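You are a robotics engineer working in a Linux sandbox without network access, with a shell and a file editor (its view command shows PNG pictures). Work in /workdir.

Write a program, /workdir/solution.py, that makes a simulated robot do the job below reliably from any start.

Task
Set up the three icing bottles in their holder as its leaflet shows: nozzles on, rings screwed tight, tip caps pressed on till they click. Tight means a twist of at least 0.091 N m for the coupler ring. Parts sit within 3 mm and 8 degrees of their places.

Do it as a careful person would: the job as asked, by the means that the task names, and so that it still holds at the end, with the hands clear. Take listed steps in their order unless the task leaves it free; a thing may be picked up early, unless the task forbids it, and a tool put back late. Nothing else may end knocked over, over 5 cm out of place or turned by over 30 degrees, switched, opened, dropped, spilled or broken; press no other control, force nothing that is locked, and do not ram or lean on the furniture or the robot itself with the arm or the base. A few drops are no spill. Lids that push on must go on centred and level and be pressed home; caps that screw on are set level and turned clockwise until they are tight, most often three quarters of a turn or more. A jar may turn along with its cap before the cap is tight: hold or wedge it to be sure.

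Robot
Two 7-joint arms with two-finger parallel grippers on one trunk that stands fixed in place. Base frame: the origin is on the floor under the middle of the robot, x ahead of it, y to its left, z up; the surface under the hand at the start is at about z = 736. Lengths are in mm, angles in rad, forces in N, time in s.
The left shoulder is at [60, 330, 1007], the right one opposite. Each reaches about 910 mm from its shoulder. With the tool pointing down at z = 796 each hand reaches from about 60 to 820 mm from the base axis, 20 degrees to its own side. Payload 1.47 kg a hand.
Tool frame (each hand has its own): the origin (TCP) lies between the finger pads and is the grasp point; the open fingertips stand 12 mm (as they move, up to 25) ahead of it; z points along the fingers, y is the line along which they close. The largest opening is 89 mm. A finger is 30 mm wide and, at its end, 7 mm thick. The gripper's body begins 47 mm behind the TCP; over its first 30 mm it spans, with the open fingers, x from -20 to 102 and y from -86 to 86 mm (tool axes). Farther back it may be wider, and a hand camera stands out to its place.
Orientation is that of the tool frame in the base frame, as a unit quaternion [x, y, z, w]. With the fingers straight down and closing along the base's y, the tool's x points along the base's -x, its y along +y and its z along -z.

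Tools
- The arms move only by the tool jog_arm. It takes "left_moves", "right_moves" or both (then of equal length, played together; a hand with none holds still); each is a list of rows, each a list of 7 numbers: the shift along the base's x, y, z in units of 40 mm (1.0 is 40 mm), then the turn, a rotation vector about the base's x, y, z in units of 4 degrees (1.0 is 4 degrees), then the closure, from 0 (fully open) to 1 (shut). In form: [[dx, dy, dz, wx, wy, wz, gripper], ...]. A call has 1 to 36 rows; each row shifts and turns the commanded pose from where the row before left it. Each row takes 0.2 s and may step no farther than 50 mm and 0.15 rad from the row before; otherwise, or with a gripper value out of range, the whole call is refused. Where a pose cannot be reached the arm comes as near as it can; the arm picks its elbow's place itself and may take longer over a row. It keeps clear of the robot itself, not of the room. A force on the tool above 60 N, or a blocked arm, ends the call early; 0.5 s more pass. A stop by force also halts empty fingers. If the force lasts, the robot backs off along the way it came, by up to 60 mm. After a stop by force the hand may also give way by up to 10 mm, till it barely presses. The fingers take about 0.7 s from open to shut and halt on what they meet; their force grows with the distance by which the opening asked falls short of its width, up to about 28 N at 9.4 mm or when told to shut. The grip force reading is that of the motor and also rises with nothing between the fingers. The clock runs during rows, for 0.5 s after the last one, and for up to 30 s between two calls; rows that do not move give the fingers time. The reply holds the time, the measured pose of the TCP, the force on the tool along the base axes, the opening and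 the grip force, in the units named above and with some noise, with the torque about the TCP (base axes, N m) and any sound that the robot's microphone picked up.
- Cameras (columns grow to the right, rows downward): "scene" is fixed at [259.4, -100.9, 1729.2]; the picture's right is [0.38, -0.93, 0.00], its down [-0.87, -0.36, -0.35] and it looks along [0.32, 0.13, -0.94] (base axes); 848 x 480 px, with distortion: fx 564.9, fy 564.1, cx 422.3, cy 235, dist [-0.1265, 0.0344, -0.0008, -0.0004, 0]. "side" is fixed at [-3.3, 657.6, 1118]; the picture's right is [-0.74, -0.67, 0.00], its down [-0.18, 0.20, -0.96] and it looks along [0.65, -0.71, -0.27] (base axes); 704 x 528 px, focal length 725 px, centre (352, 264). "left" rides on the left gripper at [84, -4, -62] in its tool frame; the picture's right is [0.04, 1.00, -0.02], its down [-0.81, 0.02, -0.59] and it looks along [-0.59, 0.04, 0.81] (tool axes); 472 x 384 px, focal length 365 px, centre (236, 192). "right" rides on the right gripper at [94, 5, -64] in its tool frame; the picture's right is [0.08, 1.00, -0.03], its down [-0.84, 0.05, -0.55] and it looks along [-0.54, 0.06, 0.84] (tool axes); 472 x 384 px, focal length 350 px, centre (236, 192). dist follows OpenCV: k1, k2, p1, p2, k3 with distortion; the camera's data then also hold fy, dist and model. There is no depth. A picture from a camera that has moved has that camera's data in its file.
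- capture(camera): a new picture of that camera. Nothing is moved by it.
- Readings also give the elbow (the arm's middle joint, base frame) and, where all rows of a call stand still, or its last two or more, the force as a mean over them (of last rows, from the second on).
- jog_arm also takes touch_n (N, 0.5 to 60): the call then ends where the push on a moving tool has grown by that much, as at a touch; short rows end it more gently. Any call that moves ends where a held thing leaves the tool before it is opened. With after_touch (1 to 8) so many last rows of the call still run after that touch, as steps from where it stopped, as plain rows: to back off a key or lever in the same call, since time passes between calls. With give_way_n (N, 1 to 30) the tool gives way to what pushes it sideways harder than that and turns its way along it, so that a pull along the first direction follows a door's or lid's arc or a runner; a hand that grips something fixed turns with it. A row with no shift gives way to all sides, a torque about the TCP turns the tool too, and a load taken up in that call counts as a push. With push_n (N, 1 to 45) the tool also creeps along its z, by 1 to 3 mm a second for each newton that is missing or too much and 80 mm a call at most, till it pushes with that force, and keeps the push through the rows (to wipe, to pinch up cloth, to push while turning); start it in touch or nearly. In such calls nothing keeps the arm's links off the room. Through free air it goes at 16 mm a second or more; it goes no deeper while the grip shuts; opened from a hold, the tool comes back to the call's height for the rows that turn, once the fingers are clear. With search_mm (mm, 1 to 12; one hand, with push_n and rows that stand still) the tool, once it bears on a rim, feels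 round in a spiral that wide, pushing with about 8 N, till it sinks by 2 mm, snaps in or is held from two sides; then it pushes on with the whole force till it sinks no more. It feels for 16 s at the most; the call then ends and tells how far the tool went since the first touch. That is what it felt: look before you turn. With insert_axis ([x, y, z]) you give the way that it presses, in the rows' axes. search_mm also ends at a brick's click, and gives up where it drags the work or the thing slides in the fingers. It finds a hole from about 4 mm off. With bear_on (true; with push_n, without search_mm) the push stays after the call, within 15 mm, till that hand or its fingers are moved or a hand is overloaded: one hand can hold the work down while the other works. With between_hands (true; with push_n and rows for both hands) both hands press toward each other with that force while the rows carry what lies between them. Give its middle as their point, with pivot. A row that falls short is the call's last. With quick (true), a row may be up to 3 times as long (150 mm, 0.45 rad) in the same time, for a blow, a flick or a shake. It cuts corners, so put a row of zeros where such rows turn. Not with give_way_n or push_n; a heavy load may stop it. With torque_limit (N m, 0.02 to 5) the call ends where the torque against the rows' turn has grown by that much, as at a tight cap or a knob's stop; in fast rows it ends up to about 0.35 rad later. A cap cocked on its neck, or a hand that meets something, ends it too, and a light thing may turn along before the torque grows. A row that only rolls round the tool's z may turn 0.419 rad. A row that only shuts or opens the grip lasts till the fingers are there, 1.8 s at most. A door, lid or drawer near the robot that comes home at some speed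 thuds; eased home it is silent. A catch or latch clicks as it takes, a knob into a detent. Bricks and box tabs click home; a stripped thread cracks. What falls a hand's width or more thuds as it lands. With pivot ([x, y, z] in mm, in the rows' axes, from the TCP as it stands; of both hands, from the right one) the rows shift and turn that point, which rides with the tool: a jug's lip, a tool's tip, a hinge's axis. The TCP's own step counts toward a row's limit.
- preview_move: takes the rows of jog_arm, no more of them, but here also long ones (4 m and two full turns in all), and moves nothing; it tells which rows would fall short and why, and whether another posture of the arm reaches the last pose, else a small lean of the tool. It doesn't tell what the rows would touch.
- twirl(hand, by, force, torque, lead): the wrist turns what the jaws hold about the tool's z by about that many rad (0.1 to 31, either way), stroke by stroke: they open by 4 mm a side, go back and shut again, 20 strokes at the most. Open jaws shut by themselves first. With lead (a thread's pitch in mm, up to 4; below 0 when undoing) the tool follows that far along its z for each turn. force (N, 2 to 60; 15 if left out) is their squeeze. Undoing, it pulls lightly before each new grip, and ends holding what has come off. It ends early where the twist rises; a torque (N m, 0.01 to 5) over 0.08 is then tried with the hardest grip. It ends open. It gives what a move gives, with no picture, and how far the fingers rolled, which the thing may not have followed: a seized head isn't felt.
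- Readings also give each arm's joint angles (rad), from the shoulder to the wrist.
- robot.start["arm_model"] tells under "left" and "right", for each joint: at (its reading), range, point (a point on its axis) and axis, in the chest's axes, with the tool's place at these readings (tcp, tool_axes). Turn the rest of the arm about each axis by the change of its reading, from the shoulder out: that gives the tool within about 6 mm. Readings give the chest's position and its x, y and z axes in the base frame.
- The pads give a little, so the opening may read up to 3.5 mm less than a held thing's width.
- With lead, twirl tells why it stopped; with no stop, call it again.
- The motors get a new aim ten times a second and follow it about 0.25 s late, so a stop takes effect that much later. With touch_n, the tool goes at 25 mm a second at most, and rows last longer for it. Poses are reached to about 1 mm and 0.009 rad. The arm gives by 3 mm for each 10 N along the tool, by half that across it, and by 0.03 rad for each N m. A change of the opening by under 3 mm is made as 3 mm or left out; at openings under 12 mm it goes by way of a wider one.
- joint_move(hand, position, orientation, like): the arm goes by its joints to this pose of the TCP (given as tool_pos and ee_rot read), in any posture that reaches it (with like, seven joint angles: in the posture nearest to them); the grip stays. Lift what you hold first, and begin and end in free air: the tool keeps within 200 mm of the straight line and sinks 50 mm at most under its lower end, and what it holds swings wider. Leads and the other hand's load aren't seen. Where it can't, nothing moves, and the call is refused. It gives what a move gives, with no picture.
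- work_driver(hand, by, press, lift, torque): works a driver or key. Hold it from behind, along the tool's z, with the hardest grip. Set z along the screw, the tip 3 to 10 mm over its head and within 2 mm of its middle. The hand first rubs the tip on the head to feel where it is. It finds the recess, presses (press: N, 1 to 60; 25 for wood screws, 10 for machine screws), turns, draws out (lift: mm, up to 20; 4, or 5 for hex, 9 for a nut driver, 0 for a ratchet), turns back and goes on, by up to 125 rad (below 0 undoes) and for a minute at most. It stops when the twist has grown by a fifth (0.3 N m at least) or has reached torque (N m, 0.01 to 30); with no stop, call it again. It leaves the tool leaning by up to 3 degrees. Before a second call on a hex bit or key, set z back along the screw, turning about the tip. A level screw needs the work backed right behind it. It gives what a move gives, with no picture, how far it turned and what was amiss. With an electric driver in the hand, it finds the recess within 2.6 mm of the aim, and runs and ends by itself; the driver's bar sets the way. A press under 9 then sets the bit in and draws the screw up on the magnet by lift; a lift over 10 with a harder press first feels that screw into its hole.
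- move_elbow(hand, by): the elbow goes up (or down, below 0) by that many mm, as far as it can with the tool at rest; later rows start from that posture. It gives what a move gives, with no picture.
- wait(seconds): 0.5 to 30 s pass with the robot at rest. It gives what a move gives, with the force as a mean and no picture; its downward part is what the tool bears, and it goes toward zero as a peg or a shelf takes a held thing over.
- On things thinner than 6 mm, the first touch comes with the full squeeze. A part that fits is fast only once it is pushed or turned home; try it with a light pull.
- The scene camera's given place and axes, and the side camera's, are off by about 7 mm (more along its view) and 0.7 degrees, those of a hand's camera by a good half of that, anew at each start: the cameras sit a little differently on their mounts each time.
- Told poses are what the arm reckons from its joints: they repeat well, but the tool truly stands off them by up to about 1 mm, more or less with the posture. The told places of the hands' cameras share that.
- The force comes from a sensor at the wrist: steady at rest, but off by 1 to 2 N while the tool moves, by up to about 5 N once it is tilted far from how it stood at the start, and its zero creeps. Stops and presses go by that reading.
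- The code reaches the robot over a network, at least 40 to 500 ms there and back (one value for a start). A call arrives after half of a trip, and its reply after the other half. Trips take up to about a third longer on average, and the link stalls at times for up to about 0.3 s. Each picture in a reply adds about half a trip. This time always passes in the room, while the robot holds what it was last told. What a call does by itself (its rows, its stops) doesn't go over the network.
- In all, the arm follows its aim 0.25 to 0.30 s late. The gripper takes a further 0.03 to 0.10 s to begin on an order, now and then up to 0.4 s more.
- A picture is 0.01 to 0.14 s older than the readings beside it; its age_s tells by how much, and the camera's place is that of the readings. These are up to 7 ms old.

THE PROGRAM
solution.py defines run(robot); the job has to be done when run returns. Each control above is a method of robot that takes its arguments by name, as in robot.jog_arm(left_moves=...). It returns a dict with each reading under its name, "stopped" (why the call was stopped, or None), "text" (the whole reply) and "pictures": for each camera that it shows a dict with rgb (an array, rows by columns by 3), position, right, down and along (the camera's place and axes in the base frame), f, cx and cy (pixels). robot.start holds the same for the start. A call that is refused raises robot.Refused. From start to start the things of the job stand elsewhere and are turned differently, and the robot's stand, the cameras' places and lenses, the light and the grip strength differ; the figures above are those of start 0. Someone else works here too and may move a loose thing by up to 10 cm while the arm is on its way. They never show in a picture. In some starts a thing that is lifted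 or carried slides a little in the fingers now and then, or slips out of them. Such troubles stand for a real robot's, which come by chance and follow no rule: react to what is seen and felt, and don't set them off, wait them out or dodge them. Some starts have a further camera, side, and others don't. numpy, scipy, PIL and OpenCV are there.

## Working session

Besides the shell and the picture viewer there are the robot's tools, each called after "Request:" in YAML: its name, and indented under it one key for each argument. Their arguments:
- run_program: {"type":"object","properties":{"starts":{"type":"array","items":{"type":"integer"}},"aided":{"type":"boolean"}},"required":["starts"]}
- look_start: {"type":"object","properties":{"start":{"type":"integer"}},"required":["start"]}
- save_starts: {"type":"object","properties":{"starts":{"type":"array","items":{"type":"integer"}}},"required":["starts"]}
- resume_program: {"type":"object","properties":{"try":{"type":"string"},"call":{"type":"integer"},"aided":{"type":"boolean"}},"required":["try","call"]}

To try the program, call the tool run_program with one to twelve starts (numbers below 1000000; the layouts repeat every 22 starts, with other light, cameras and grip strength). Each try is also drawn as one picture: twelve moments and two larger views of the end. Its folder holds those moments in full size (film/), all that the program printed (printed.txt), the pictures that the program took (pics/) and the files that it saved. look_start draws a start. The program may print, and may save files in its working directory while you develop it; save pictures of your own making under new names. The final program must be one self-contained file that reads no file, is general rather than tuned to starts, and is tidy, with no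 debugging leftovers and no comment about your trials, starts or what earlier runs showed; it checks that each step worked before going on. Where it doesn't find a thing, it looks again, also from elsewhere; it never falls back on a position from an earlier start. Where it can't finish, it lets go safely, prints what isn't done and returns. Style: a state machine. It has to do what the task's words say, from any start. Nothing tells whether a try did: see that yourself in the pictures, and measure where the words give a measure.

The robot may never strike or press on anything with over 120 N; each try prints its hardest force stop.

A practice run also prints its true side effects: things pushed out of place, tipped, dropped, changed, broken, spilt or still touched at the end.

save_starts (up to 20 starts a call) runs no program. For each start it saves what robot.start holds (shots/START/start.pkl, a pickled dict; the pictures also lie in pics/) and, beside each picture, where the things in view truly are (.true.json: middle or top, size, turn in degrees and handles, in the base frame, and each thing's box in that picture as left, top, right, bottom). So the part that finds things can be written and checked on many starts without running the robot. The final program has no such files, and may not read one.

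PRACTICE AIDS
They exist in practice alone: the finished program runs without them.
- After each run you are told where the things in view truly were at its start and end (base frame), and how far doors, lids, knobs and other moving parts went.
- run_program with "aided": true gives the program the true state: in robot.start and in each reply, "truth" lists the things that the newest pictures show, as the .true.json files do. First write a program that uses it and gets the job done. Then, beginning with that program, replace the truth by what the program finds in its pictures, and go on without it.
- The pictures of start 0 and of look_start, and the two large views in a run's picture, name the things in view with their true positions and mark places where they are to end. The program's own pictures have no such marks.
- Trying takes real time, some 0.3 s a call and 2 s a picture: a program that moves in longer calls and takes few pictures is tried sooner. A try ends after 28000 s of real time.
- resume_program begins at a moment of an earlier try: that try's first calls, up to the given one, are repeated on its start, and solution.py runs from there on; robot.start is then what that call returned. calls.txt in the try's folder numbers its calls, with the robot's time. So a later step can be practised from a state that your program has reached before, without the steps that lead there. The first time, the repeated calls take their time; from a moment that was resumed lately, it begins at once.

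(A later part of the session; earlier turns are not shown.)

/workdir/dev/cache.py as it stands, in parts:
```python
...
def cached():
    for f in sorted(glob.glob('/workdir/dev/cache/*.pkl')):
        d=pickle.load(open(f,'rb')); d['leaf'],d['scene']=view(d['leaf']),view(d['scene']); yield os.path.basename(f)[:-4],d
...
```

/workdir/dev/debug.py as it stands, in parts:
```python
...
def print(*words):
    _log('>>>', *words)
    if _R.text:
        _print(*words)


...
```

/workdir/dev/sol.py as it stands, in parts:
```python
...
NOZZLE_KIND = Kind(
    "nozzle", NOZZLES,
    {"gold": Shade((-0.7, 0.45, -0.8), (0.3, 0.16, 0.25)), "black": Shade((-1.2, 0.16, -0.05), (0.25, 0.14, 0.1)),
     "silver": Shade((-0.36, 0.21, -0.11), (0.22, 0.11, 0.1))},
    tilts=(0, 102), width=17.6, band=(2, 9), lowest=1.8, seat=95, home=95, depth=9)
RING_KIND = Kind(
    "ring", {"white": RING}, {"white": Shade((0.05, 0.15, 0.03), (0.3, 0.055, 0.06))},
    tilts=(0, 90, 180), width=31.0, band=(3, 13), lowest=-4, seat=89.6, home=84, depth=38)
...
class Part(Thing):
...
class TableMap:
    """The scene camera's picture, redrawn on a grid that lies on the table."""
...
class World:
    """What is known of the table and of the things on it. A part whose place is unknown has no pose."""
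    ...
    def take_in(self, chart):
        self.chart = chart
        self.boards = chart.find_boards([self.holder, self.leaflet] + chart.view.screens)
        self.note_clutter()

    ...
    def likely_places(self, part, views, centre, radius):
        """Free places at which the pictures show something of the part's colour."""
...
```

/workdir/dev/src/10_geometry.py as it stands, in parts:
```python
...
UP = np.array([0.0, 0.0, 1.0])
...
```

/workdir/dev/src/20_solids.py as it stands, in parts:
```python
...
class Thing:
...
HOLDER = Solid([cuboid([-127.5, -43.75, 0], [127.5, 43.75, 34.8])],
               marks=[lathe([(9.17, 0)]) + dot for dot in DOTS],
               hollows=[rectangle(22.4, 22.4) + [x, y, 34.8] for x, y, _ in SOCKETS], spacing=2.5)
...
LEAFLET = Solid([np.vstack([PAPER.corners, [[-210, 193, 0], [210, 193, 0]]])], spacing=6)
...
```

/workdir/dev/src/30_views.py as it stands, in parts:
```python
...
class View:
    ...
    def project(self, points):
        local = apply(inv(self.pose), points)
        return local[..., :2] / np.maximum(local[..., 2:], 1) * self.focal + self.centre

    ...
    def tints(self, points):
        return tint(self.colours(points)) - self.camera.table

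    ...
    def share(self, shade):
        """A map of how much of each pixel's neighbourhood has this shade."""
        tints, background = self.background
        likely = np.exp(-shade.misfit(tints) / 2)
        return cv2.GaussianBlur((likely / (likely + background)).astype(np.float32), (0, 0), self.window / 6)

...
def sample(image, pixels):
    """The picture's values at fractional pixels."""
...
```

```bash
        except Setback as setback:
            print(f"finish: {setback}")
        undone = [str(socket) for socket in self.sockets if socket.stage != Stage.DONE]
        if undone or not self.sockets:
            print("Not done: " + ("; ".join(undone) or "no bottle has been set up") + ".")
        else:
            print("Done: the three bottles stand in the holder with their nozzles, tight rings and clicked caps.")

    # ----- what is known

    def stacked(self):
        return [part for socket in self.sockets for part in socket.stack]

    def missing(self):
        return [part for part in self.world.parts if part.pose is None and part not in self.given_up]

    def doubtful(self):
        return [part for part in self.world.located() if part.doubtful]

    def forget(self, part):
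        self.clues.append(part.middle)
        part.pose = None

    def below(self, socket):
        return socket.stack or [self.world.holder]

    def goal(self, socket):
        """The pose in which the socket's next part is to be set down."""
        if socket.stack:
            return socket.stack[0].pose @ shift(z=STACK[len(socket.stack)].seat * self.world.scale)
        return self.world.holder.pose @ shift(*SOCKETS[socket.number] * self.world.scale)

    def note_seated(self):
        socket, part = self.socket, self.plan.part
        part.pose = self.goal(socket)
        socket.stack.append(part)
        socket.stage = Stage.DONE if part.kind is CAP_KIND and self.clicked() else Stage(socket.stage + 1)
        socket.turned, socket.inspected = 0, False

    # ----- looking

    def wide_view(self):
        """A view of the whole table. Both hands are at their rest before and after it."""
        if self.lookout:
            self.lookout.swing_to(shift(450, self.lookout.rest[1, 3] / 8, 1170) @ pointing(0, 50))
            view = self.lookout.look()
            self.lookout.swing_to(self.lookout.rest)
            return view
        view = View(self.scene, self.robot.capture(camera="scene")["pictures"]["scene"])
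        view.screens += [hand.body().swollen(10) for hand in self.hands]
        return view

    @staticmethod
    def slant(hand, target, outward, sideways, around=0):
        return apply(turn(z=bearing(target - hand.chain.shoulder) + around) @ turn(x=sideways) @ turn(y=-outward), -UP)

    def view_of(self, target, direction, hands, spin, ranges, height=140):
        options = [(*self.planner.viewpoint(hand, target, direction, spin, ranges, height), hand) for hand in hands]
        _, pose, hand = min(options, key=lambda option: option[0] + 10 * (option[2] is not self.hand))
        if pose is None:
            raise NoView("there is no pose to look from")
        Space(self.use(hand), self.world, hand.opening).travel(pose)
        hand.grip(WIDEST)
        return hand.look()

    def stereo(self, target, around=0):
        hand = min(self.hands, key=lambda hand: distance(target, hand.chain.shoulder) - 80 * (hand is self.hand))
        return [self.view_of(target, self.slant(hand, target, 8, sideways, around), [hand], 0, (310, 360, 420))
                for sideways in (24, -24)]

    def hinted_places(self):
        """Places around which a new overview shows something like the missing parts."""
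        world = self.world
        self.park()
        view = self.wide_view()
        world.take_in(TableMap(view, world.table))
        hints = {part: world.likely_places(part, [view], world.holder.foot, 650)[:4] for part in self.missing()}
        while len(firsts := np.array([hints[part][0] for part in self.missing() if len(hints[part])])):
            together = norm(firsts[:, None] - firsts, axis=2) < 150
            group = firsts[together[together.sum(1).argmax()]]
            centre = (group.min(0) + group.max(0)) / 2
            yield centre
            hints = {part: places[norm(places - centre, axis=1) > 110] for part, places in hints.items()}

    def find_load(self, view):
        """Notes how the held part sits in the fingers now. Tells whether it has slid."""
        plan = self.plan
        score, load = find_load(plan.load, view)
        if not self.grips(plan.part) or score < 0.2:
            raise Setback(f"the {plan.part} no longer sits in the fingers as it did")
        slid, plan.hold = not near(plan.hold, load.pose, 5, 6), load.pose
        view.screens.append(load.at(view.tool @ load.pose).swollen(1))
        return slid

    def find_base(self, socket, views):
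        """Notes exactly where the socket, or the bottle in it, stands now."""
        base = self.below(socket)[0]
        others = self.world.blockers([base] + [self.plan.part] * self.holding)
        score, found = track(base, views, SLIDING, others)
        if score < 0.3 or support(found, views[-1:], others, hidden=0.05) < 0.25:
            self.holder_lost = True
            raise Setback("the holder is not where it was")
        if socket.stack:
            for part in socket.stack[::-1]:
                part.pose = shift(*found.foot - base.foot) @ part.pose
        else:
            self.world.move_holder(found, self.stacked())

    # ----- moving

    def use(self, hand):
        if hand is not self.hand:
            self.park()
            self.hand = hand
        return hand

    def park(self):
        if not near(self.hand.tool, self.hand.rest, 10, 10):
            Space(self.hand, self.world, self.hand.opening).travel(self.hand.rest)

    def carry(self, goal):
        Space(self.hand, self.world, self.hand.opening, self.plan.load, [self.plan.part]).travel(goal)

    def hover(self):
        """Carries the held part to where its place can be seen. Gives how the part will be turned there."""
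        plan, place = self.plan, self.goal(self.socket)
        goal = self.planner.place(plan, spins(plan.part, place), self.below(self.socket))[1]
        if goal is None or not plan.leaves_foot_free:
            raise Setback(f"the {plan.part} can't reach its place in this grip")
        self.carry(delivery(plan.load, goal)[0])
        return inv(place) @ goal

    def grips(self, part):
        return self.hand.closure == 1 and -4.5 < self.hand.opening - part.kind.width * self.world.scale < 2.5

    def let_go(self):
        self.holding = False
        self.hand.grip(self.plan.opening)

    def rolled(self, start):
        """By how many degrees the hand stands turned clockwise from the start."""
        return (20 - difference(start, self.hand.tool)[5]) % 360 - 20

    def stroke(self, angle, pace, limit):
        """Grips the ring and turns it clockwise. Tells whether the twist reached the limit, and by how much it grew."""
        hand = self.hand
        hand.grip(0)
        if not self.grips(self.socket.stack[-1]):
            raise Setback("the ring is not between the fingers")
        start, twist, count = hand.tool, hand.twist, int(abs(angle) / pace) + 1
        stop = hand.jog([np.array([0, 0, -PITCH / 360, 0, 0, -1]) * angle / count] * count, torque_limit=limit)
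        self.socket.turned += self.rolled(start) if angle > 0 else angle
        if stop and "torque" not in stop:
            raise Setback(stop)
        return bool(stop), hand.twist - twist

    def clicked(self):
        return "snap" in self.hand.heard or "click" in self.hand.heard

    def press(self):
        """Pushes straight down, harder and harder, until a click is heard. Then it eases off."""
        hand = self.hand
        start, push, given = hand.tool, hand.push, STILL
        while not self.clicked() and hand.push - push < HARDEST_PRESS and given[2] > -48 and near(start, hand.tool, 9, 5):
            step = difference(hand.tool, start)
            step[2] = -4
            if hand.jog([step / 2] * 2):
                return
            given = given + step
        step = difference(hand.tool, start)
        hand.jog([-(given + [0, 0, step[2], 0, 0, 0]) / 4] * 4)


def run(robot):
    Job(robot).run()
E
python3 - <<'E'
import ed
ed.sub('00',"import itertools\n","import itertools\nfrom collections import Counter\nfrom contextlib import suppress\n")
ed.sub('55','''class Hand:''','''class NoView(Setback):
    """A place can't be looked at."""


class Hand:''','''    def grip(self, opening):''','''    def swing_to(self, goal):
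        self.swing(self.chain.solve(goal[None])[0][0])

    def grip(self, opening):''')
ed.sub('25','''

@dataclass(eq=False)
class Part''','''
ODD_TILTS = (25, 45, 65, 120, 150)  # for a part that leans on something


@dataclass(eq=False)
class Part''')
s=open('src/60_planner.py').read()
a=s.index('    def indirect'); b=s.index('    def put_down')
s=s[:a]+'''    def indirect(self, part):
        """A plan to put the part down where it is easier to take: standing if that can be, else lying."""
        picks = [self.pick(hand, part, lean) for hand in self.hands for lean in LEANS]
        return self.set_aside(list(filter(None, picks)), (0, 90, 102, 114))

    def set_aside(self, plans, tilts):
        """The best of the plans, continued by putting the part on the table at the first of the tilts that can be had."""
        for tilt in tilts:
            continued = [self.put_down(plan, tilt) for plan in plans]
            if any(continued):
                return min(filter(None, continued), key=lambda plan: plan.cost)
        return None

'''+s[b:]
open('src/60_planner.py','w').write(s)
ed.sub('60','''    def pick(self, hand, part, pose, lean, bound=np.inf):
        """The cheapest way for the hand to take up the part, in this pose, with this lean against its axis."""
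        plan = Plan(bound, hand, part, lean, np.eye(4))''','''    def pick(self, hand, part, lean, bound=np.inf):
        """The cheapest way for the hand to take up the part with this lean against its axis."""
        plan, pose = Plan(bound, hand, part, lean, np.eye(4)), part.pose''',
"approach(part.at(pose), tool)","approach(part, tool)","def direct(self, part, pose, goal, but):","def direct(self, part, goal, but):",
"hand.chain.shoulder[1] * pose[1, 3])","hand.chain.shoulder[1] * part.foot[1])","self.pick(hand, part, pose, lean, bound","self.pick(hand, part, lean, bound",
'''PLAY + 3 * (self.part.kind is NOZZLE_KIND)
''','''PLAY + 3 * (self.part.kind is NOZZLE_KIND)

    @property
    def tips(self):
        """The corners of the fingertips in the part's frame."""
        return apply(inv(self.hold), [[side, 0, fingertip(self.opening)] for side in (-15, 15)])

    @property
    def leaves_foot_free(self):
        return self.tips[:, 2].min() > self.part.kind.lowest * self.part.size[0] - 4

    @property
    def urgency(self):
        """Easy plans go first, since they make room for the others. But a hand that leans needs free neighbours."""
        return abs(self.lean) - self.cost
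''','''        tips = apply(inv(plan.hold), [[side, 0, fingertip(plan.opening)] for side in (-15, 15)])
        goals = [goal for goal in goals if (goal @ inv(plan.hold))[2, 2] < -0.15 and apply(goal, tips)[:, 2].min() > self.world.table + 1]
''','''        goals = [goal for goal in goals
                 if (goal @ inv(plan.hold))[2, 2] < -0.15 and apply(goal, plan.tips)[:, 2].min() > self.world.table + 1]
''','''    def viewpoint(''','''    def poke(self, part):
        """The hand and the pose in which its shut fingertips stand on the part's top."""
        top = shift(*part.foot[:2], part.corners[:, 2].max())
        angles = np.array(list(itertools.product(range(0, 360, 15), (0, 15, 30, 45))))
        tools = [top @ pointing(azimuth, lean) @ shift(15 * (lean > 0), 0, -fingertip(0)) for azimuth, lean in angles]
        paths = [[shift(z=25) @ tool @ shift(z=-30), tool] for tool in tools]
        options = [(*Space(hand, self.world, 0, but=[part]).best(paths, angles[:, 1]), hand) for hand in self.hands]
        _, chosen, hand = min(options, key=lambda option: option[0])
        return (None, None) if chosen is None else (hand, tools[chosen])

    def viewpoint(''')
ed.sub('debug.py',"lambda r, j, t: f'stereo","lambda r, j, t, *a: f'stereo")
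E
python3 build.py debug; cat > t_hint.py <<'E'
from cache import *; from common import *; from sol import *; from t_parts import NAME; import time
for name,d in cached():
    W=World(Thing(HOLDER,*d['holder']),Thing(LEAFLET,d['leaflet'])); v=d['scene']; t0=time.time(); W.take_in(TableMap(v,W.table)); o=[]
    for k in STACK:
        for c in k.shades:
            p=Part(k.solids[c],None,W.holder.size,k,c); P=W.likely_places(p,[v],W.holder.foot,650)
            for t in d['truth']:
                if t['name'].endswith(k.name) and NAME.get(t['name'].split()[0],t['name'].split()[0])==c:
                    e=norm(P[:,:2]-t['centre'][:2],axis=1); o.append(str(e.argmin()) if len(e) and e.min()<40 else '-')
        o.append(' ')
    print(name,''.join(o),'%.1f'%(time.time()-t0))
E
python3 t_hint.py
```

```text
009_start0 000 010 --- 000  0.9
010_start1 000 030 --- 000  0.8
010_start11 100 00- 3-- 000  0.9
010_start18 000 01- --- 000  0.9
010_start2 000 2-- 3-- 100  0.9
010_start21 010 000 -4- 000  0.9
010_start26 000 00- --- 000  0.9
010_start3 010 0-- --- 000  0.9
010_start8 000 0-- --- 000  0.9
```

```bash
cd /workdir/dev; cat > t9.py <<'E'
from cache import *; from common import *; from sol import *; from t_parts import NAME; import time
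for name,d in cached():
    if name[-2:] not in('t0','t3','t8','t2'): continue
    W=World(Thing(HOLDER,*d['holder']),Thing(LEAFLET,d['leaflet'])); v=d['scene']; W.take_in(TableMap(v,W.table)); print(name)
    for k,c in((RING_KIND,'white'),(NOZZLE_KIND,'silver'),(NOZZLE_KIND,'black')):
        p=Part(k.solids[c],None,W.holder.size,k,c); P=W.likely_places(p,[v],W.holder.foot,650)
        f=lambda P:(sample(v.share(k.shades[c]),v.project(P)),sample(v.roundness,v.project(P)))
        T=np.array([t['centre'] for t in d['truth'] if t['name'].endswith(k.name) and NAME.get(t['name'].split()[0])==c])
        print(' ',c,P[:3,:2].round().tolist(),*f(P[:3]+UP*6),'true',*f(T),v.tints(T+[0,12*(c=='white'),5])[0])
E
python3 t9.py
```

```text
009_start0
  white [[557.0, 213.0], [592.0, 418.0], [752.0, 208.0]] [0.95 0.95 0.96] [87.84 79.82 70.16] true [0.4  0.39 0.41] [71.55 71.36 75.19] [0.31 0.16 0.1 ]
  silver [[707.0, -292.0], [622.0, -192.0], [762.0, -287.0]] [0.77 0.53 0.62] [79.17 70.66 43.53] true [0.78] [74.61] [-0.41  0.23 -0.04]
  black [[292.0, 523.0], [652.0, -227.0], [277.0, 538.0]] [0.88 0.76 0.78] [58.4  44.51 44.11] true [0.6] [41.39] [-1.46  0.32 -0.02]
010_start2
  white [[747.0, 385.0], [552.0, 385.0], [777.0, 220.0]] [0.95 0.93 0.94] [73.79 77.14 70.43] true [0.68 0.52 0.54] [63.92 66.47 67.06] [0.35 0.15 0.03]
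  silver [[732.0, -285.0], [242.0, -515.0], [647.0, -295.0]] [0.56 0.68 0.48] [66.54 42.5  68.37] true [0.48] [42.89] [-0.29  0.11 -0.11]
  black [[252.0, -500.0], [257.0, -520.0], [362.0, 545.0]] [0.91 0.8  0.87] [43.69 43.54 29.51] true [0.45] [40.86] [-1.17  0.17 -0.09]
010_start3
  white [[583.0, 467.0], [733.0, 272.0], [238.0, 217.0]] [0.87 0.85 0.92] [71.43 72.05 61.98] true [0.62 0.51 0.52] [72.31 76.78 70.96] [0.52 0.11 0.09]
  silver [[618.0, -318.0], [593.0, -193.0], [238.0, 192.0]] [0.59 0.61 0.78] [77.21 72.61 33.25] true [0.46] [48.94] [-0.24  0.15 -0.1 ]
  black [[213.0, -458.0], [278.0, -588.0], [288.0, -568.0]] [0.8  0.8  0.87] [42.94 34.78 26.76] true [0.36] [48.02] [-0.62  0.26 -0.07]
010_start8
  white [[1166.0, -35.0], [1161.0, -70.0], [1181.0, 145.0]] [0.97 0.96 0.96] [87.21 88.1  87.65] true [0.66 0.62 0.7 ] [66.22 74.83 67.29] [0.21 0.15 0.05]
  silver [[1156.0, -80.0], [1176.0, 145.0], [1171.0, 90.0]] [0.67 0.68 0.7 ] [94.68 93.46 84.43] true [0.58] [45.05] [-0.34  0.28 -0.19]
  black [[376.0, -460.0], [251.0, -345.0], [396.0, -465.0]] [0.89 0.8  0.89] [40.47 40.28 30.77] true [0.34] [43.81] [-0.68  0.22 -0.08]
```

```bash
cd /workdir/dev && ls -la . src && wc -l src/*.py
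```

```text
.:
total 248
drwxr-xr-x 4 agent agent  4096 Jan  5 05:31 .
drwxr-xr-x 8 agent agent  4096 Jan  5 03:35 ..
-rw-r--r-- 1 agent agent   306 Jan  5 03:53 build.py
drwxr-xr-x 2 agent agent  4096 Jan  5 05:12 cache
-rw-r--r-- 1 agent agent  1673 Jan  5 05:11 cache.py
-rw-r--r-- 1 agent agent  2323 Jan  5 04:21 common.py
-rw-r--r-- 1 agent agent  6113 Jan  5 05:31 debug.py
-rw-r--r-- 1 agent agent  1490 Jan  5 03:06 e1.py
-rw-r--r-- 1 agent agent  2862 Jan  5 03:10 e2.py
-rw-r--r-- 1 agent agent  1347 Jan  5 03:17 e3.py
-rw-r--r-- 1 agent agent  1755 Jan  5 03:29 e4.py
-rw-r--r-- 1 agent agent  1851 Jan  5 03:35 e5.py
-rw-r--r-- 1 agent agent   283 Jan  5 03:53 ed.py
-rw-r--r-- 1 agent agent   650 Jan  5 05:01 hist.py
-rw-r--r-- 1 agent agent  1338 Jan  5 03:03 leaf0.py
-rw-r--r-- 1 agent agent   999 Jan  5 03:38 look1.py
-rw-r--r-- 1 agent agent  1899 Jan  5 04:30 replay.py
-rw-r--r-- 1 agent agent  1970 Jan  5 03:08 shape1.py
-rw-r--r-- 1 agent agent  2476 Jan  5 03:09 shape2.py
-rw-r--r-- 1 agent agent 99721 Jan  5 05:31 sol.py
drwxr-xr-x 2 agent agent  4096 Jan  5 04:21 src
-rw-r--r-- 1 agent agent  1067 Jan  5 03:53 t2.py
-rw-r--r-- 1 agent agent  2309 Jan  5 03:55 t3.py
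-rw-r--r-- 1 agent agent   343 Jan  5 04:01 t4.py
-rw-r--r-- 1 agent agent  1671 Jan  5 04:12 t5.py
-rw-r--r-- 1 agent agent   671 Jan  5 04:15 t6.py
-rw-r--r-- 1 agent agent  1251 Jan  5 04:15 t7.py
-rw-r--r-- 1 agent agent   677 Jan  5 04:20 t8.py
-rw-r--r-- 1 agent agent   812 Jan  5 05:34 t9.py
-rw-r--r-- 1 agent agent  1105 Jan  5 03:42 t_chain.py
-rw-r--r-- 1 agent agent   738 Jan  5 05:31 t_hint.py
-rw-r--r-- 1 agent agent  1418 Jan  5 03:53 t_holder.py
-rw-r--r-- 1 agent agent  3008 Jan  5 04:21 t_parts.py
-rw-r--r-- 1 agent agent  1091 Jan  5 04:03 t_scene.py
-rw-r--r-- 1 agent agent  4223 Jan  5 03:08 vis0.py
-rw-r--r-- 1 agent agent  3153 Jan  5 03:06 xlib.py

src:
total 124
drwxr-xr-x 2 agent agent  4096 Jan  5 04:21 .
drwxr-xr-x 4 agent agent  4096 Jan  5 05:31 ..
-rw-r--r-- 1 agent agent   426 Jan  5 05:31 00_header.py
-rw-r--r-- 1 agent agent  3385 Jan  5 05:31 10_geometry.py
-rw-r--r-- 1 agent agent  7107 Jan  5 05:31 20_solids.py
-rw-r--r-- 1 agent agent  3133 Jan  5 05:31 25_kinds.py
-rw-r--r-- 1 agent agent 13036 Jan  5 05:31 30_views.py
-rw-r--r-- 1 agent agent  7914 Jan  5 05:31 40_finding.py
-rw-r--r-- 1 agent agent  7519 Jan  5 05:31 45_world.py
-rw-r--r-- 1 agent agent  2122 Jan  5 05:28 47_leaflet.py
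-rw-r--r-- 1 agent agent  4001 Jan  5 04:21 50_chain.py
-rw-r--r-- 1 agent agent  5737 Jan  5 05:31 55_hand.py
-rw-r--r-- 1 agent agent 16916 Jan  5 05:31 60_planner.py
-rw-r--r-- 1 agent agent 28425 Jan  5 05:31 70_job.py
   15 src/00_header.py
  102 src/10_geometry.py
  152 src/20_solids.py
   74 src/25_kinds.py
  254 src/30_views.py
  145 src/40_finding.py
  139 src/45_world.py
   33 src/47_leaflet.py
   71 src/50_chain.py
  133 src/55_hand.py
  315 src/60_planner.py
  597 src/70_job.py
 2030 total
```

```bash
cd /workdir/dev && cat src/00_header.py src/10_geometry.py src/20_solids.py src/25_kinds.py
```

```text
"""Sets up three icing bottles in their holder, as the leaflet shows."""

import itertools
from collections import Counter
from contextlib import suppress
from dataclasses import dataclass, field, replace
from enum import IntEnum
from functools import cached_property

import cv2
import numpy as np
from numpy.linalg import inv, norm
from scipy.spatial import ConvexHull, cKDTree
from scipy.spatial.transform import Rotation

# ---------------------------------------------------------------------------------------------
# Geometry
# ---------------------------------------------------------------------------------------------

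UP = np.array([0.0, 0.0, 1.0])


def unit(vector):
    vector = np.asarray(vector, float)
    return vector / (norm(vector, axis=-1, keepdims=True) + 1e-12)


def shift(x=0.0, y=0.0, z=0.0):
    pose = np.eye(4)
    pose[:3, 3] = x, y, z
    return pose


def turn(x=0.0, y=0.0, z=0.0):
    """The turn by a rotation vector, given in degrees."""
    pose = np.eye(4)
    pose[:3, :3] = cv2.Rodrigues(np.radians(np.array([x, y, z], float)))[0]
    return pose


def moved(pose, step, pivot):
    """The pose after a turn by step[3:] about the pivot and a shift by step[:3]."""
    return shift(*(pivot + step[:3])) @ turn(*step[3:]) @ shift(*-pivot) @ pose


def apply(pose, points):
    return np.asarray(points, float) @ pose[:3, :3].T + pose[:3, 3]


def bearing(vector):
    return np.degrees(np.arctan2(vector[1], vector[0]))


def wrap(angle, period=360.0):
    return (angle + period / 2) % period - period / 2


def angle_between(a, b):
    return np.degrees(np.arccos(np.clip(np.sum(unit(a) * unit(b), axis=-1), -1, 1)))


def swing(a, b):
    """The shortest rotation vector that takes direction a to direction b."""
    axis = np.cross(a, b)
    if norm(axis) < 1e-9:
        axis = np.cross(a, np.roll(a, 1) + [0.1, 0.2, 0.3])
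    return unit(axis) * angle_between(a, b)


def difference(a, b):
    """The shift and the rotation vector, in base axes, that lead from pose a to pose b."""
    rotation = Rotation.from_matrix(b[:3, :3] @ a[:3, :3].T).as_rotvec(degrees=True)
    return np.concatenate([b[:3, 3] - a[:3, 3], rotation])


def distance(a, b):
    return float(norm(np.asarray(a) - b))


def pointing(azimuth, lean=0.0):
    """A tool with its camera towards the azimuth and its fingers leaning that way from straight down."""
    return turn(z=azimuth) @ turn(y=-lean) @ turn(x=180)


def near(a, b, length, angle):
    """Whether two poses lie within this length and angle of each other."""
    change = difference(a, b)
    return norm(change[:3]) < length and norm(change[3:]) < angle


def lattice(low, high, spacing):
    """Points that fill a box, its faces included."""
    ranges = [np.linspace(a, b, int(np.ceil((b - a) / spacing)) + 1) for a, b in zip(low, high)]
    return np.stack(np.meshgrid(*ranges, indexing="ij"), axis=-1).reshape(-1, len(ranges))


def lathe(profile, sides=24):
    """The corners of a round body with the given (radius, height) profile."""
    angles = np.arange(sides) * 2 * np.pi / sides
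    ring = np.column_stack([np.cos(angles), np.sin(angles), np.zeros(sides)]) * (1 + 3.3 / sides ** 2)
    return np.vstack([ring * radius + UP * height for radius, height in profile])


def cuboid(low, high):
    return np.array(list(itertools.product(*zip(low, high))), float)


def rounded_cuboid(half_width, height, radius):
    ball = unit([d for d in itertools.product((0, 0.45, 1), repeat=3) if max(d) == 1])
    corner = ball * radius + [half_width - radius, half_width - radius, height / 2 - radius]
    return np.vstack([corner * signs for signs in cuboid([-1] * 3, [1] * 3)]) + UP * height / 2


def rectangle(half_x, half_y):
    return np.array([[-1, -1, 0], [1, -1, 0], [1, 1, 0], [-1, 1, 0]]) * [half_x, half_y, 0.0]


# ---------------------------------------------------------------------------------------------
# Shapes
# ---------------------------------------------------------------------------------------------

class Solid:
    """A union of convex pieces, with the lines that a camera can see of it.

    Marks and hollows are closed lines on its faces, counterclockwise as seen from outside.
    A hollow is darker than its rim. A dark solid shows only its outline.
    """

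    def __init__(self, pieces, marks=(), hollows=(), spacing=1.0, dark=False):
        hulls = [ConvexHull(piece) for piece in pieces]
        self.corners = np.vstack(pieces)
        self.middle = (self.corners.min(0) + self.corners.max(0)) / 2
        self.radius = norm(self.corners - self.middle, axis=1).max()
        self.planes = [np.unique(hull.equations.round(5), axis=0) for hull in hulls]
        self.skins = [self.skin(piece, planes, 2.5 * spacing) for piece, planes in zip(pieces, self.planes)]
        groups = [self.hull_lines(hull) for hull in hulls] + [self.loop_lines(loop) for loop in marks]
        plain = sum(map(len, groups))
        lines = np.vstack(groups + [self.loop_lines(loop) for loop in hollows])
        ends = np.cumsum(norm(lines[:, 1] - lines[:, 0], axis=1))
        stations = np.arange(spacing / 2, ends[-1], spacing)
        index = np.searchsorted(ends, stations)
        self.tangents = unit(lines[index, 1] - lines[index, 0])
        self.points = lines[index, 1] - self.tangents * (ends[index] - stations)[:, None]
        self.sides = lines[index, 2:]
        bend = angle_between(self.sides[:, 0], self.sides[:, 1])
        self.sharp = (bend > (180 if dark else 50)) | (bend < 0.1)
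        self.darkening = np.where((index >= plain)[:, None], np.cross(self.sides[:, 0], self.tangents),
                                  -self.sides.sum(1) * dark)

    @staticmethod
    def hull_lines(hull):
        """For each edge: its two ends and the normals of its two faces."""
        face, side = np.nonzero(hull.neighbors > np.arange(len(hull.neighbors))[:, None])
        ends = [hull.points[hull.simplices[face, (side + k) % 3]] for k in (1, 2)]
        normals = [hull.equations[f, :3] for f in (face, hull.neighbors[face, side])]
        return np.stack(ends + normals, axis=1)[angle_between(*normals) > 0.5]

    @staticmethod
    def loop_lines(loop):
        normal = np.broadcast_to(unit(np.cross(loop[1] - loop[0], loop[2] - loop[1])), loop.shape)
        return np.stack([loop, np.roll(loop, -1, axis=0), normal, normal], axis=1)

    @staticmethod
    def skin(corners, planes, spacing):
        """Points spread over the surface of a convex piece."""
        points = lattice(corners.min(0), corners.max(0), spacing)
        heights = points @ planes[:, :3].T + planes[:, 3]
        height = heights.max(1)
        points -= planes[heights.argmax(1), :3] * height[:, None]
        return points[(height < 0.3 * spacing) & (height > -0.6 * spacing)]

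    def hides(self, points, eye):
        hidden = np.zeros(len(points), bool)
        for planes in self.planes:
            rate = (eye - points) @ planes[:, :3].T + 1e-9
            crossing = -(points @ planes[:, :3].T + planes[:, 3] + 0.15) / rate
            hidden |= np.where(rate < 0, crossing, 0).max(1, initial=0) < np.where(rate > 0, crossing, 1).min(1, initial=1)
        return hidden

    def outline(self, eye):
        """The numbers of the line points that show as edges."""
        facing = np.einsum("nsk,nk->ns", self.sides, eye - self.points) > 0
        index = np.flatnonzero((facing[:, 0] != facing[:, 1]) | (self.sharp & facing.any(1)))
        return index[~self.hides(self.points[index], eye)] if len(self.planes) > 1 else index


@dataclass(eq=False)
class Thing:
    solid: Solid
    pose: np.ndarray
    size: np.ndarray = field(default_factory=lambda: np.ones(3))

    @property
    def frame(self):
        return self.pose * np.append(self.size, 1)

    @property
    def foot(self):
        return self.pose[:3, 3]

    @property
    def axis(self):
        return self.pose[:3, 2]

    @property
    def middle(self):
        return apply(self.frame, self.solid.middle)

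    @property
    def corners(self):
        return apply(self.frame, self.solid.corners)

    @property
    def surface(self):
        return apply(self.frame, np.vstack(self.solid.skins + [self.solid.corners]))

    def at(self, pose):
        return replace(self, pose=pose)

    def turned(self, rotation):
        return self.at(moved(self.pose, np.append([0, 0, 0], rotation), self.middle))

    def swollen(self, by):
        """The thing, larger by about this much on every side."""
        larger = replace(self, size=self.size + 2 * by / np.ptp(self.solid.corners, axis=0))
        return larger.at(shift(*(self.middle - larger.middle)) @ self.pose)

    def hides(self, points, eye):
        local = inv(self.frame)
        points, eye = apply(local, points), apply(local, eye)
        hidden = norm(np.cross(self.solid.middle - eye, unit(points - eye)), axis=1) < self.solid.radius
        if hidden.any():
            hidden[hidden] = self.solid.hides(points[hidden], eye)
        return hidden


SOCKETS = np.array([[k * 83.7, 7.33, 8.2] for k in (-1, 0, 1)])
DOTS = np.array([[k * 83.7, -29.4, 34.8] for k in (-1, 0, 1)])
HOLDER = Solid([cuboid([-127.5, -43.75, 0], [127.5, 43.75, 34.8])],
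               marks=[lathe([(9.17, 0)]) + dot for dot in DOTS],
               hollows=[rectangle(22.4, 22.4) + [x, y, 34.8] for x, y, _ in SOCKETS], spacing=2.5)
BOARD_HEIGHT = 8.0
BOARD = Solid([cuboid([-100, -100, 0], [100, 100, BOARD_HEIGHT])], spacing=2.5)
SHEET = turn(x=63)
PAPER = Solid([apply(SHEET, cuboid([-210, 0, -0.5], [210, 297, 0]))], spacing=6)
LEAFLET = Solid([np.vstack([PAPER.corners, [[-210, 193, 0], [210, 193, 0]]])], spacing=6)

BOTTLE = Solid([rounded_cuboid(21.3, 71.4, 5.9), lathe([(18.6, 70.5), (17.4, 75.8), (11.9, 81.9)]),
                lathe([(10.95, 81.5), (10.95, 94.7)]), lathe([(6.8, 94.4), (5.5, 104)])], spacing=1.6)
NOZZLE_TIPS = {"gold": [(4.9, 27), (3.0, 32.7)], "silver": [(4.4, 26), (1.25, 32.7)], "black": [(4.0, 27), (1.5, 32.7)]}
NOZZLES = {colour: Solid([lathe([(8.8, 0.8), (8.8, 8), (8.1, 14), (6.7, 20)] + tip), lathe([(11.07, 0), (11.07, 1.1)])],
                         hollows=[lathe([(7.7, 0)])[::-1]]) for colour, tip in NOZZLE_TIPS.items()}
RING = Solid([lathe([(15.45, 0), (15.45, 14.06), (14.7, 15.3)])],
             hollows=[lathe([(9.34, 15.3)]), lathe([(12.3, 0)])[::-1]])
CAP = Solid([lathe([(10.23, 0), (10.23, 13.5), (8.36, 18.1)])], hollows=[lathe([(7.4, 0)])[::-1]])

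FINGER = Solid([cuboid([-15, 0, -24], [15, 7.16, 0])], dark=True)
FINGER_SHADE = Solid([np.vstack([cuboid([-16, 0.3, -60], [16, 8.5, 1]), cuboid([-17, 0.3, -60], [17, 26, -38])])], spacing=9)


def fingertip(opening):
    """How far the fingertips stand ahead of the TCP."""
    return np.sqrt(55 ** 2 - (opening / 2 - 9.1) ** 2) - 30.6


def fingers(solid, tool, opening):
    return [Thing(solid, tool @ turn(z=side) @ shift(0, opening / 2, fingertip(opening))) for side in (0, 180)]


# ---------------------------------------------------------------------------------------------
# The parts of the set. Lengths are those of a set of the usual size.
# ---------------------------------------------------------------------------------------------

@dataclass
class Shade:
    """A colour's usual tint against the table's, and how much it varies."""
    mean: tuple
    spread: tuple

    def misfit(self, tints):
        return (((tints - self.mean) / self.spread) ** 2).sum(-1)


TABLE_SHADE = Shade((-0.05, 0.01, 0.0), (0.35, 0.035, 0.04))
WOOD_SHADE = Shade((-0.15, 0.36, -0.27), (0.4, 0.085, 0.12))


@dataclass(eq=False)
class Kind:
    name: str
    solids: dict     # by colour
    shades: dict     # by colour
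    tilts: tuple     # the tilts at which it can rest on a flat top
    width: float     # where it is gripped
    band: tuple      # the heights between which it may be gripped
    lowest: float    # how far down the fingers may reach when it is set in its place
    seat: float      # the height of its foot over the bottle's, when it is just set down
    home: float      # the same, when it is fast
    depth: float     # how far it goes over or into what lies below
    square: bool = False


BOTTLE_KIND = Kind(
    "bottle", dict.fromkeys(("pink", "blue", "green"), BOTTLE),
    {"pink": Shade((-0.1, 0.45, 0.14), (0.3, 0.1, 0.1)), "blue": Shade((-0.05, 0.0, 0.16), (0.3, 0.07, 0.06)),
     "green": Shade((-0.15, -0.04, -0.22), (0.3, 0.07, 0.07))},
    tilts=(0, 90), width=42.6, band=(38, 62), lowest=32, seat=0, home=0, depth=27, square=True)
NOZZLE_KIND = Kind(
    "nozzle", NOZZLES,
    {"gold": Shade((-0.7, 0.45, -0.8), (0.3, 0.16, 0.25)), "black": Shade((-1.2, 0.16, -0.05), (0.25, 0.14, 0.1)),
     "silver": Shade((-0.36, 0.21, -0.11), (0.22, 0.11, 0.1))},
    tilts=(0, 102), width=17.6, band=(2, 9), lowest=1.8, seat=95, home=95, depth=9)
RING_KIND = Kind(
    "ring", {"white": RING}, {"white": Shade((0.05, 0.15, 0.03), (0.3, 0.055, 0.06))},
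    tilts=(0, 90, 180), width=31.0, band=(3, 13), lowest=-4, seat=89.6, home=84, depth=38)
CAP_KIND = Kind(
    "cap", dict.fromkeys(("pink", "blue", "green"), CAP),
    {"pink": Shade((-0.42, 0.8, 0.35), (0.35, 0.16, 0.17)), "blue": Shade((-0.55, -0.22, 0.46), (0.35, 0.13, 0.11)),
     "green": Shade((-0.67, -0.47, -0.5), (0.35, 0.16, 0.15))},
    tilts=(0, 90, 180), width=20.4, band=(3, 13), lowest=-9, seat=115, home=113.6, depth=13)

ODD_TILTS = (25, 45, 65, 120, 150)  # for a part that leans on something


@dataclass(eq=False)
class Part(Thing):
    kind: Kind = None
    colour: str = ""
    doubtful: bool = False  # whether it needs a closer look to tell how it lies

    def __str__(self):
        return f"{self.colour} {self.kind.name}"

    @property
    def tilt(self):
        return angle_between(self.axis, UP)

    def resting(self, place, attitude):
        """The part in this attitude, with its middle over the place and its lowest point at the place's height."""
        turned = self.at(attitude)
        return self.at(shift(*(place - np.append(turned.middle[:2], turned.corners[:, 2].min()))) @ attitude)
```

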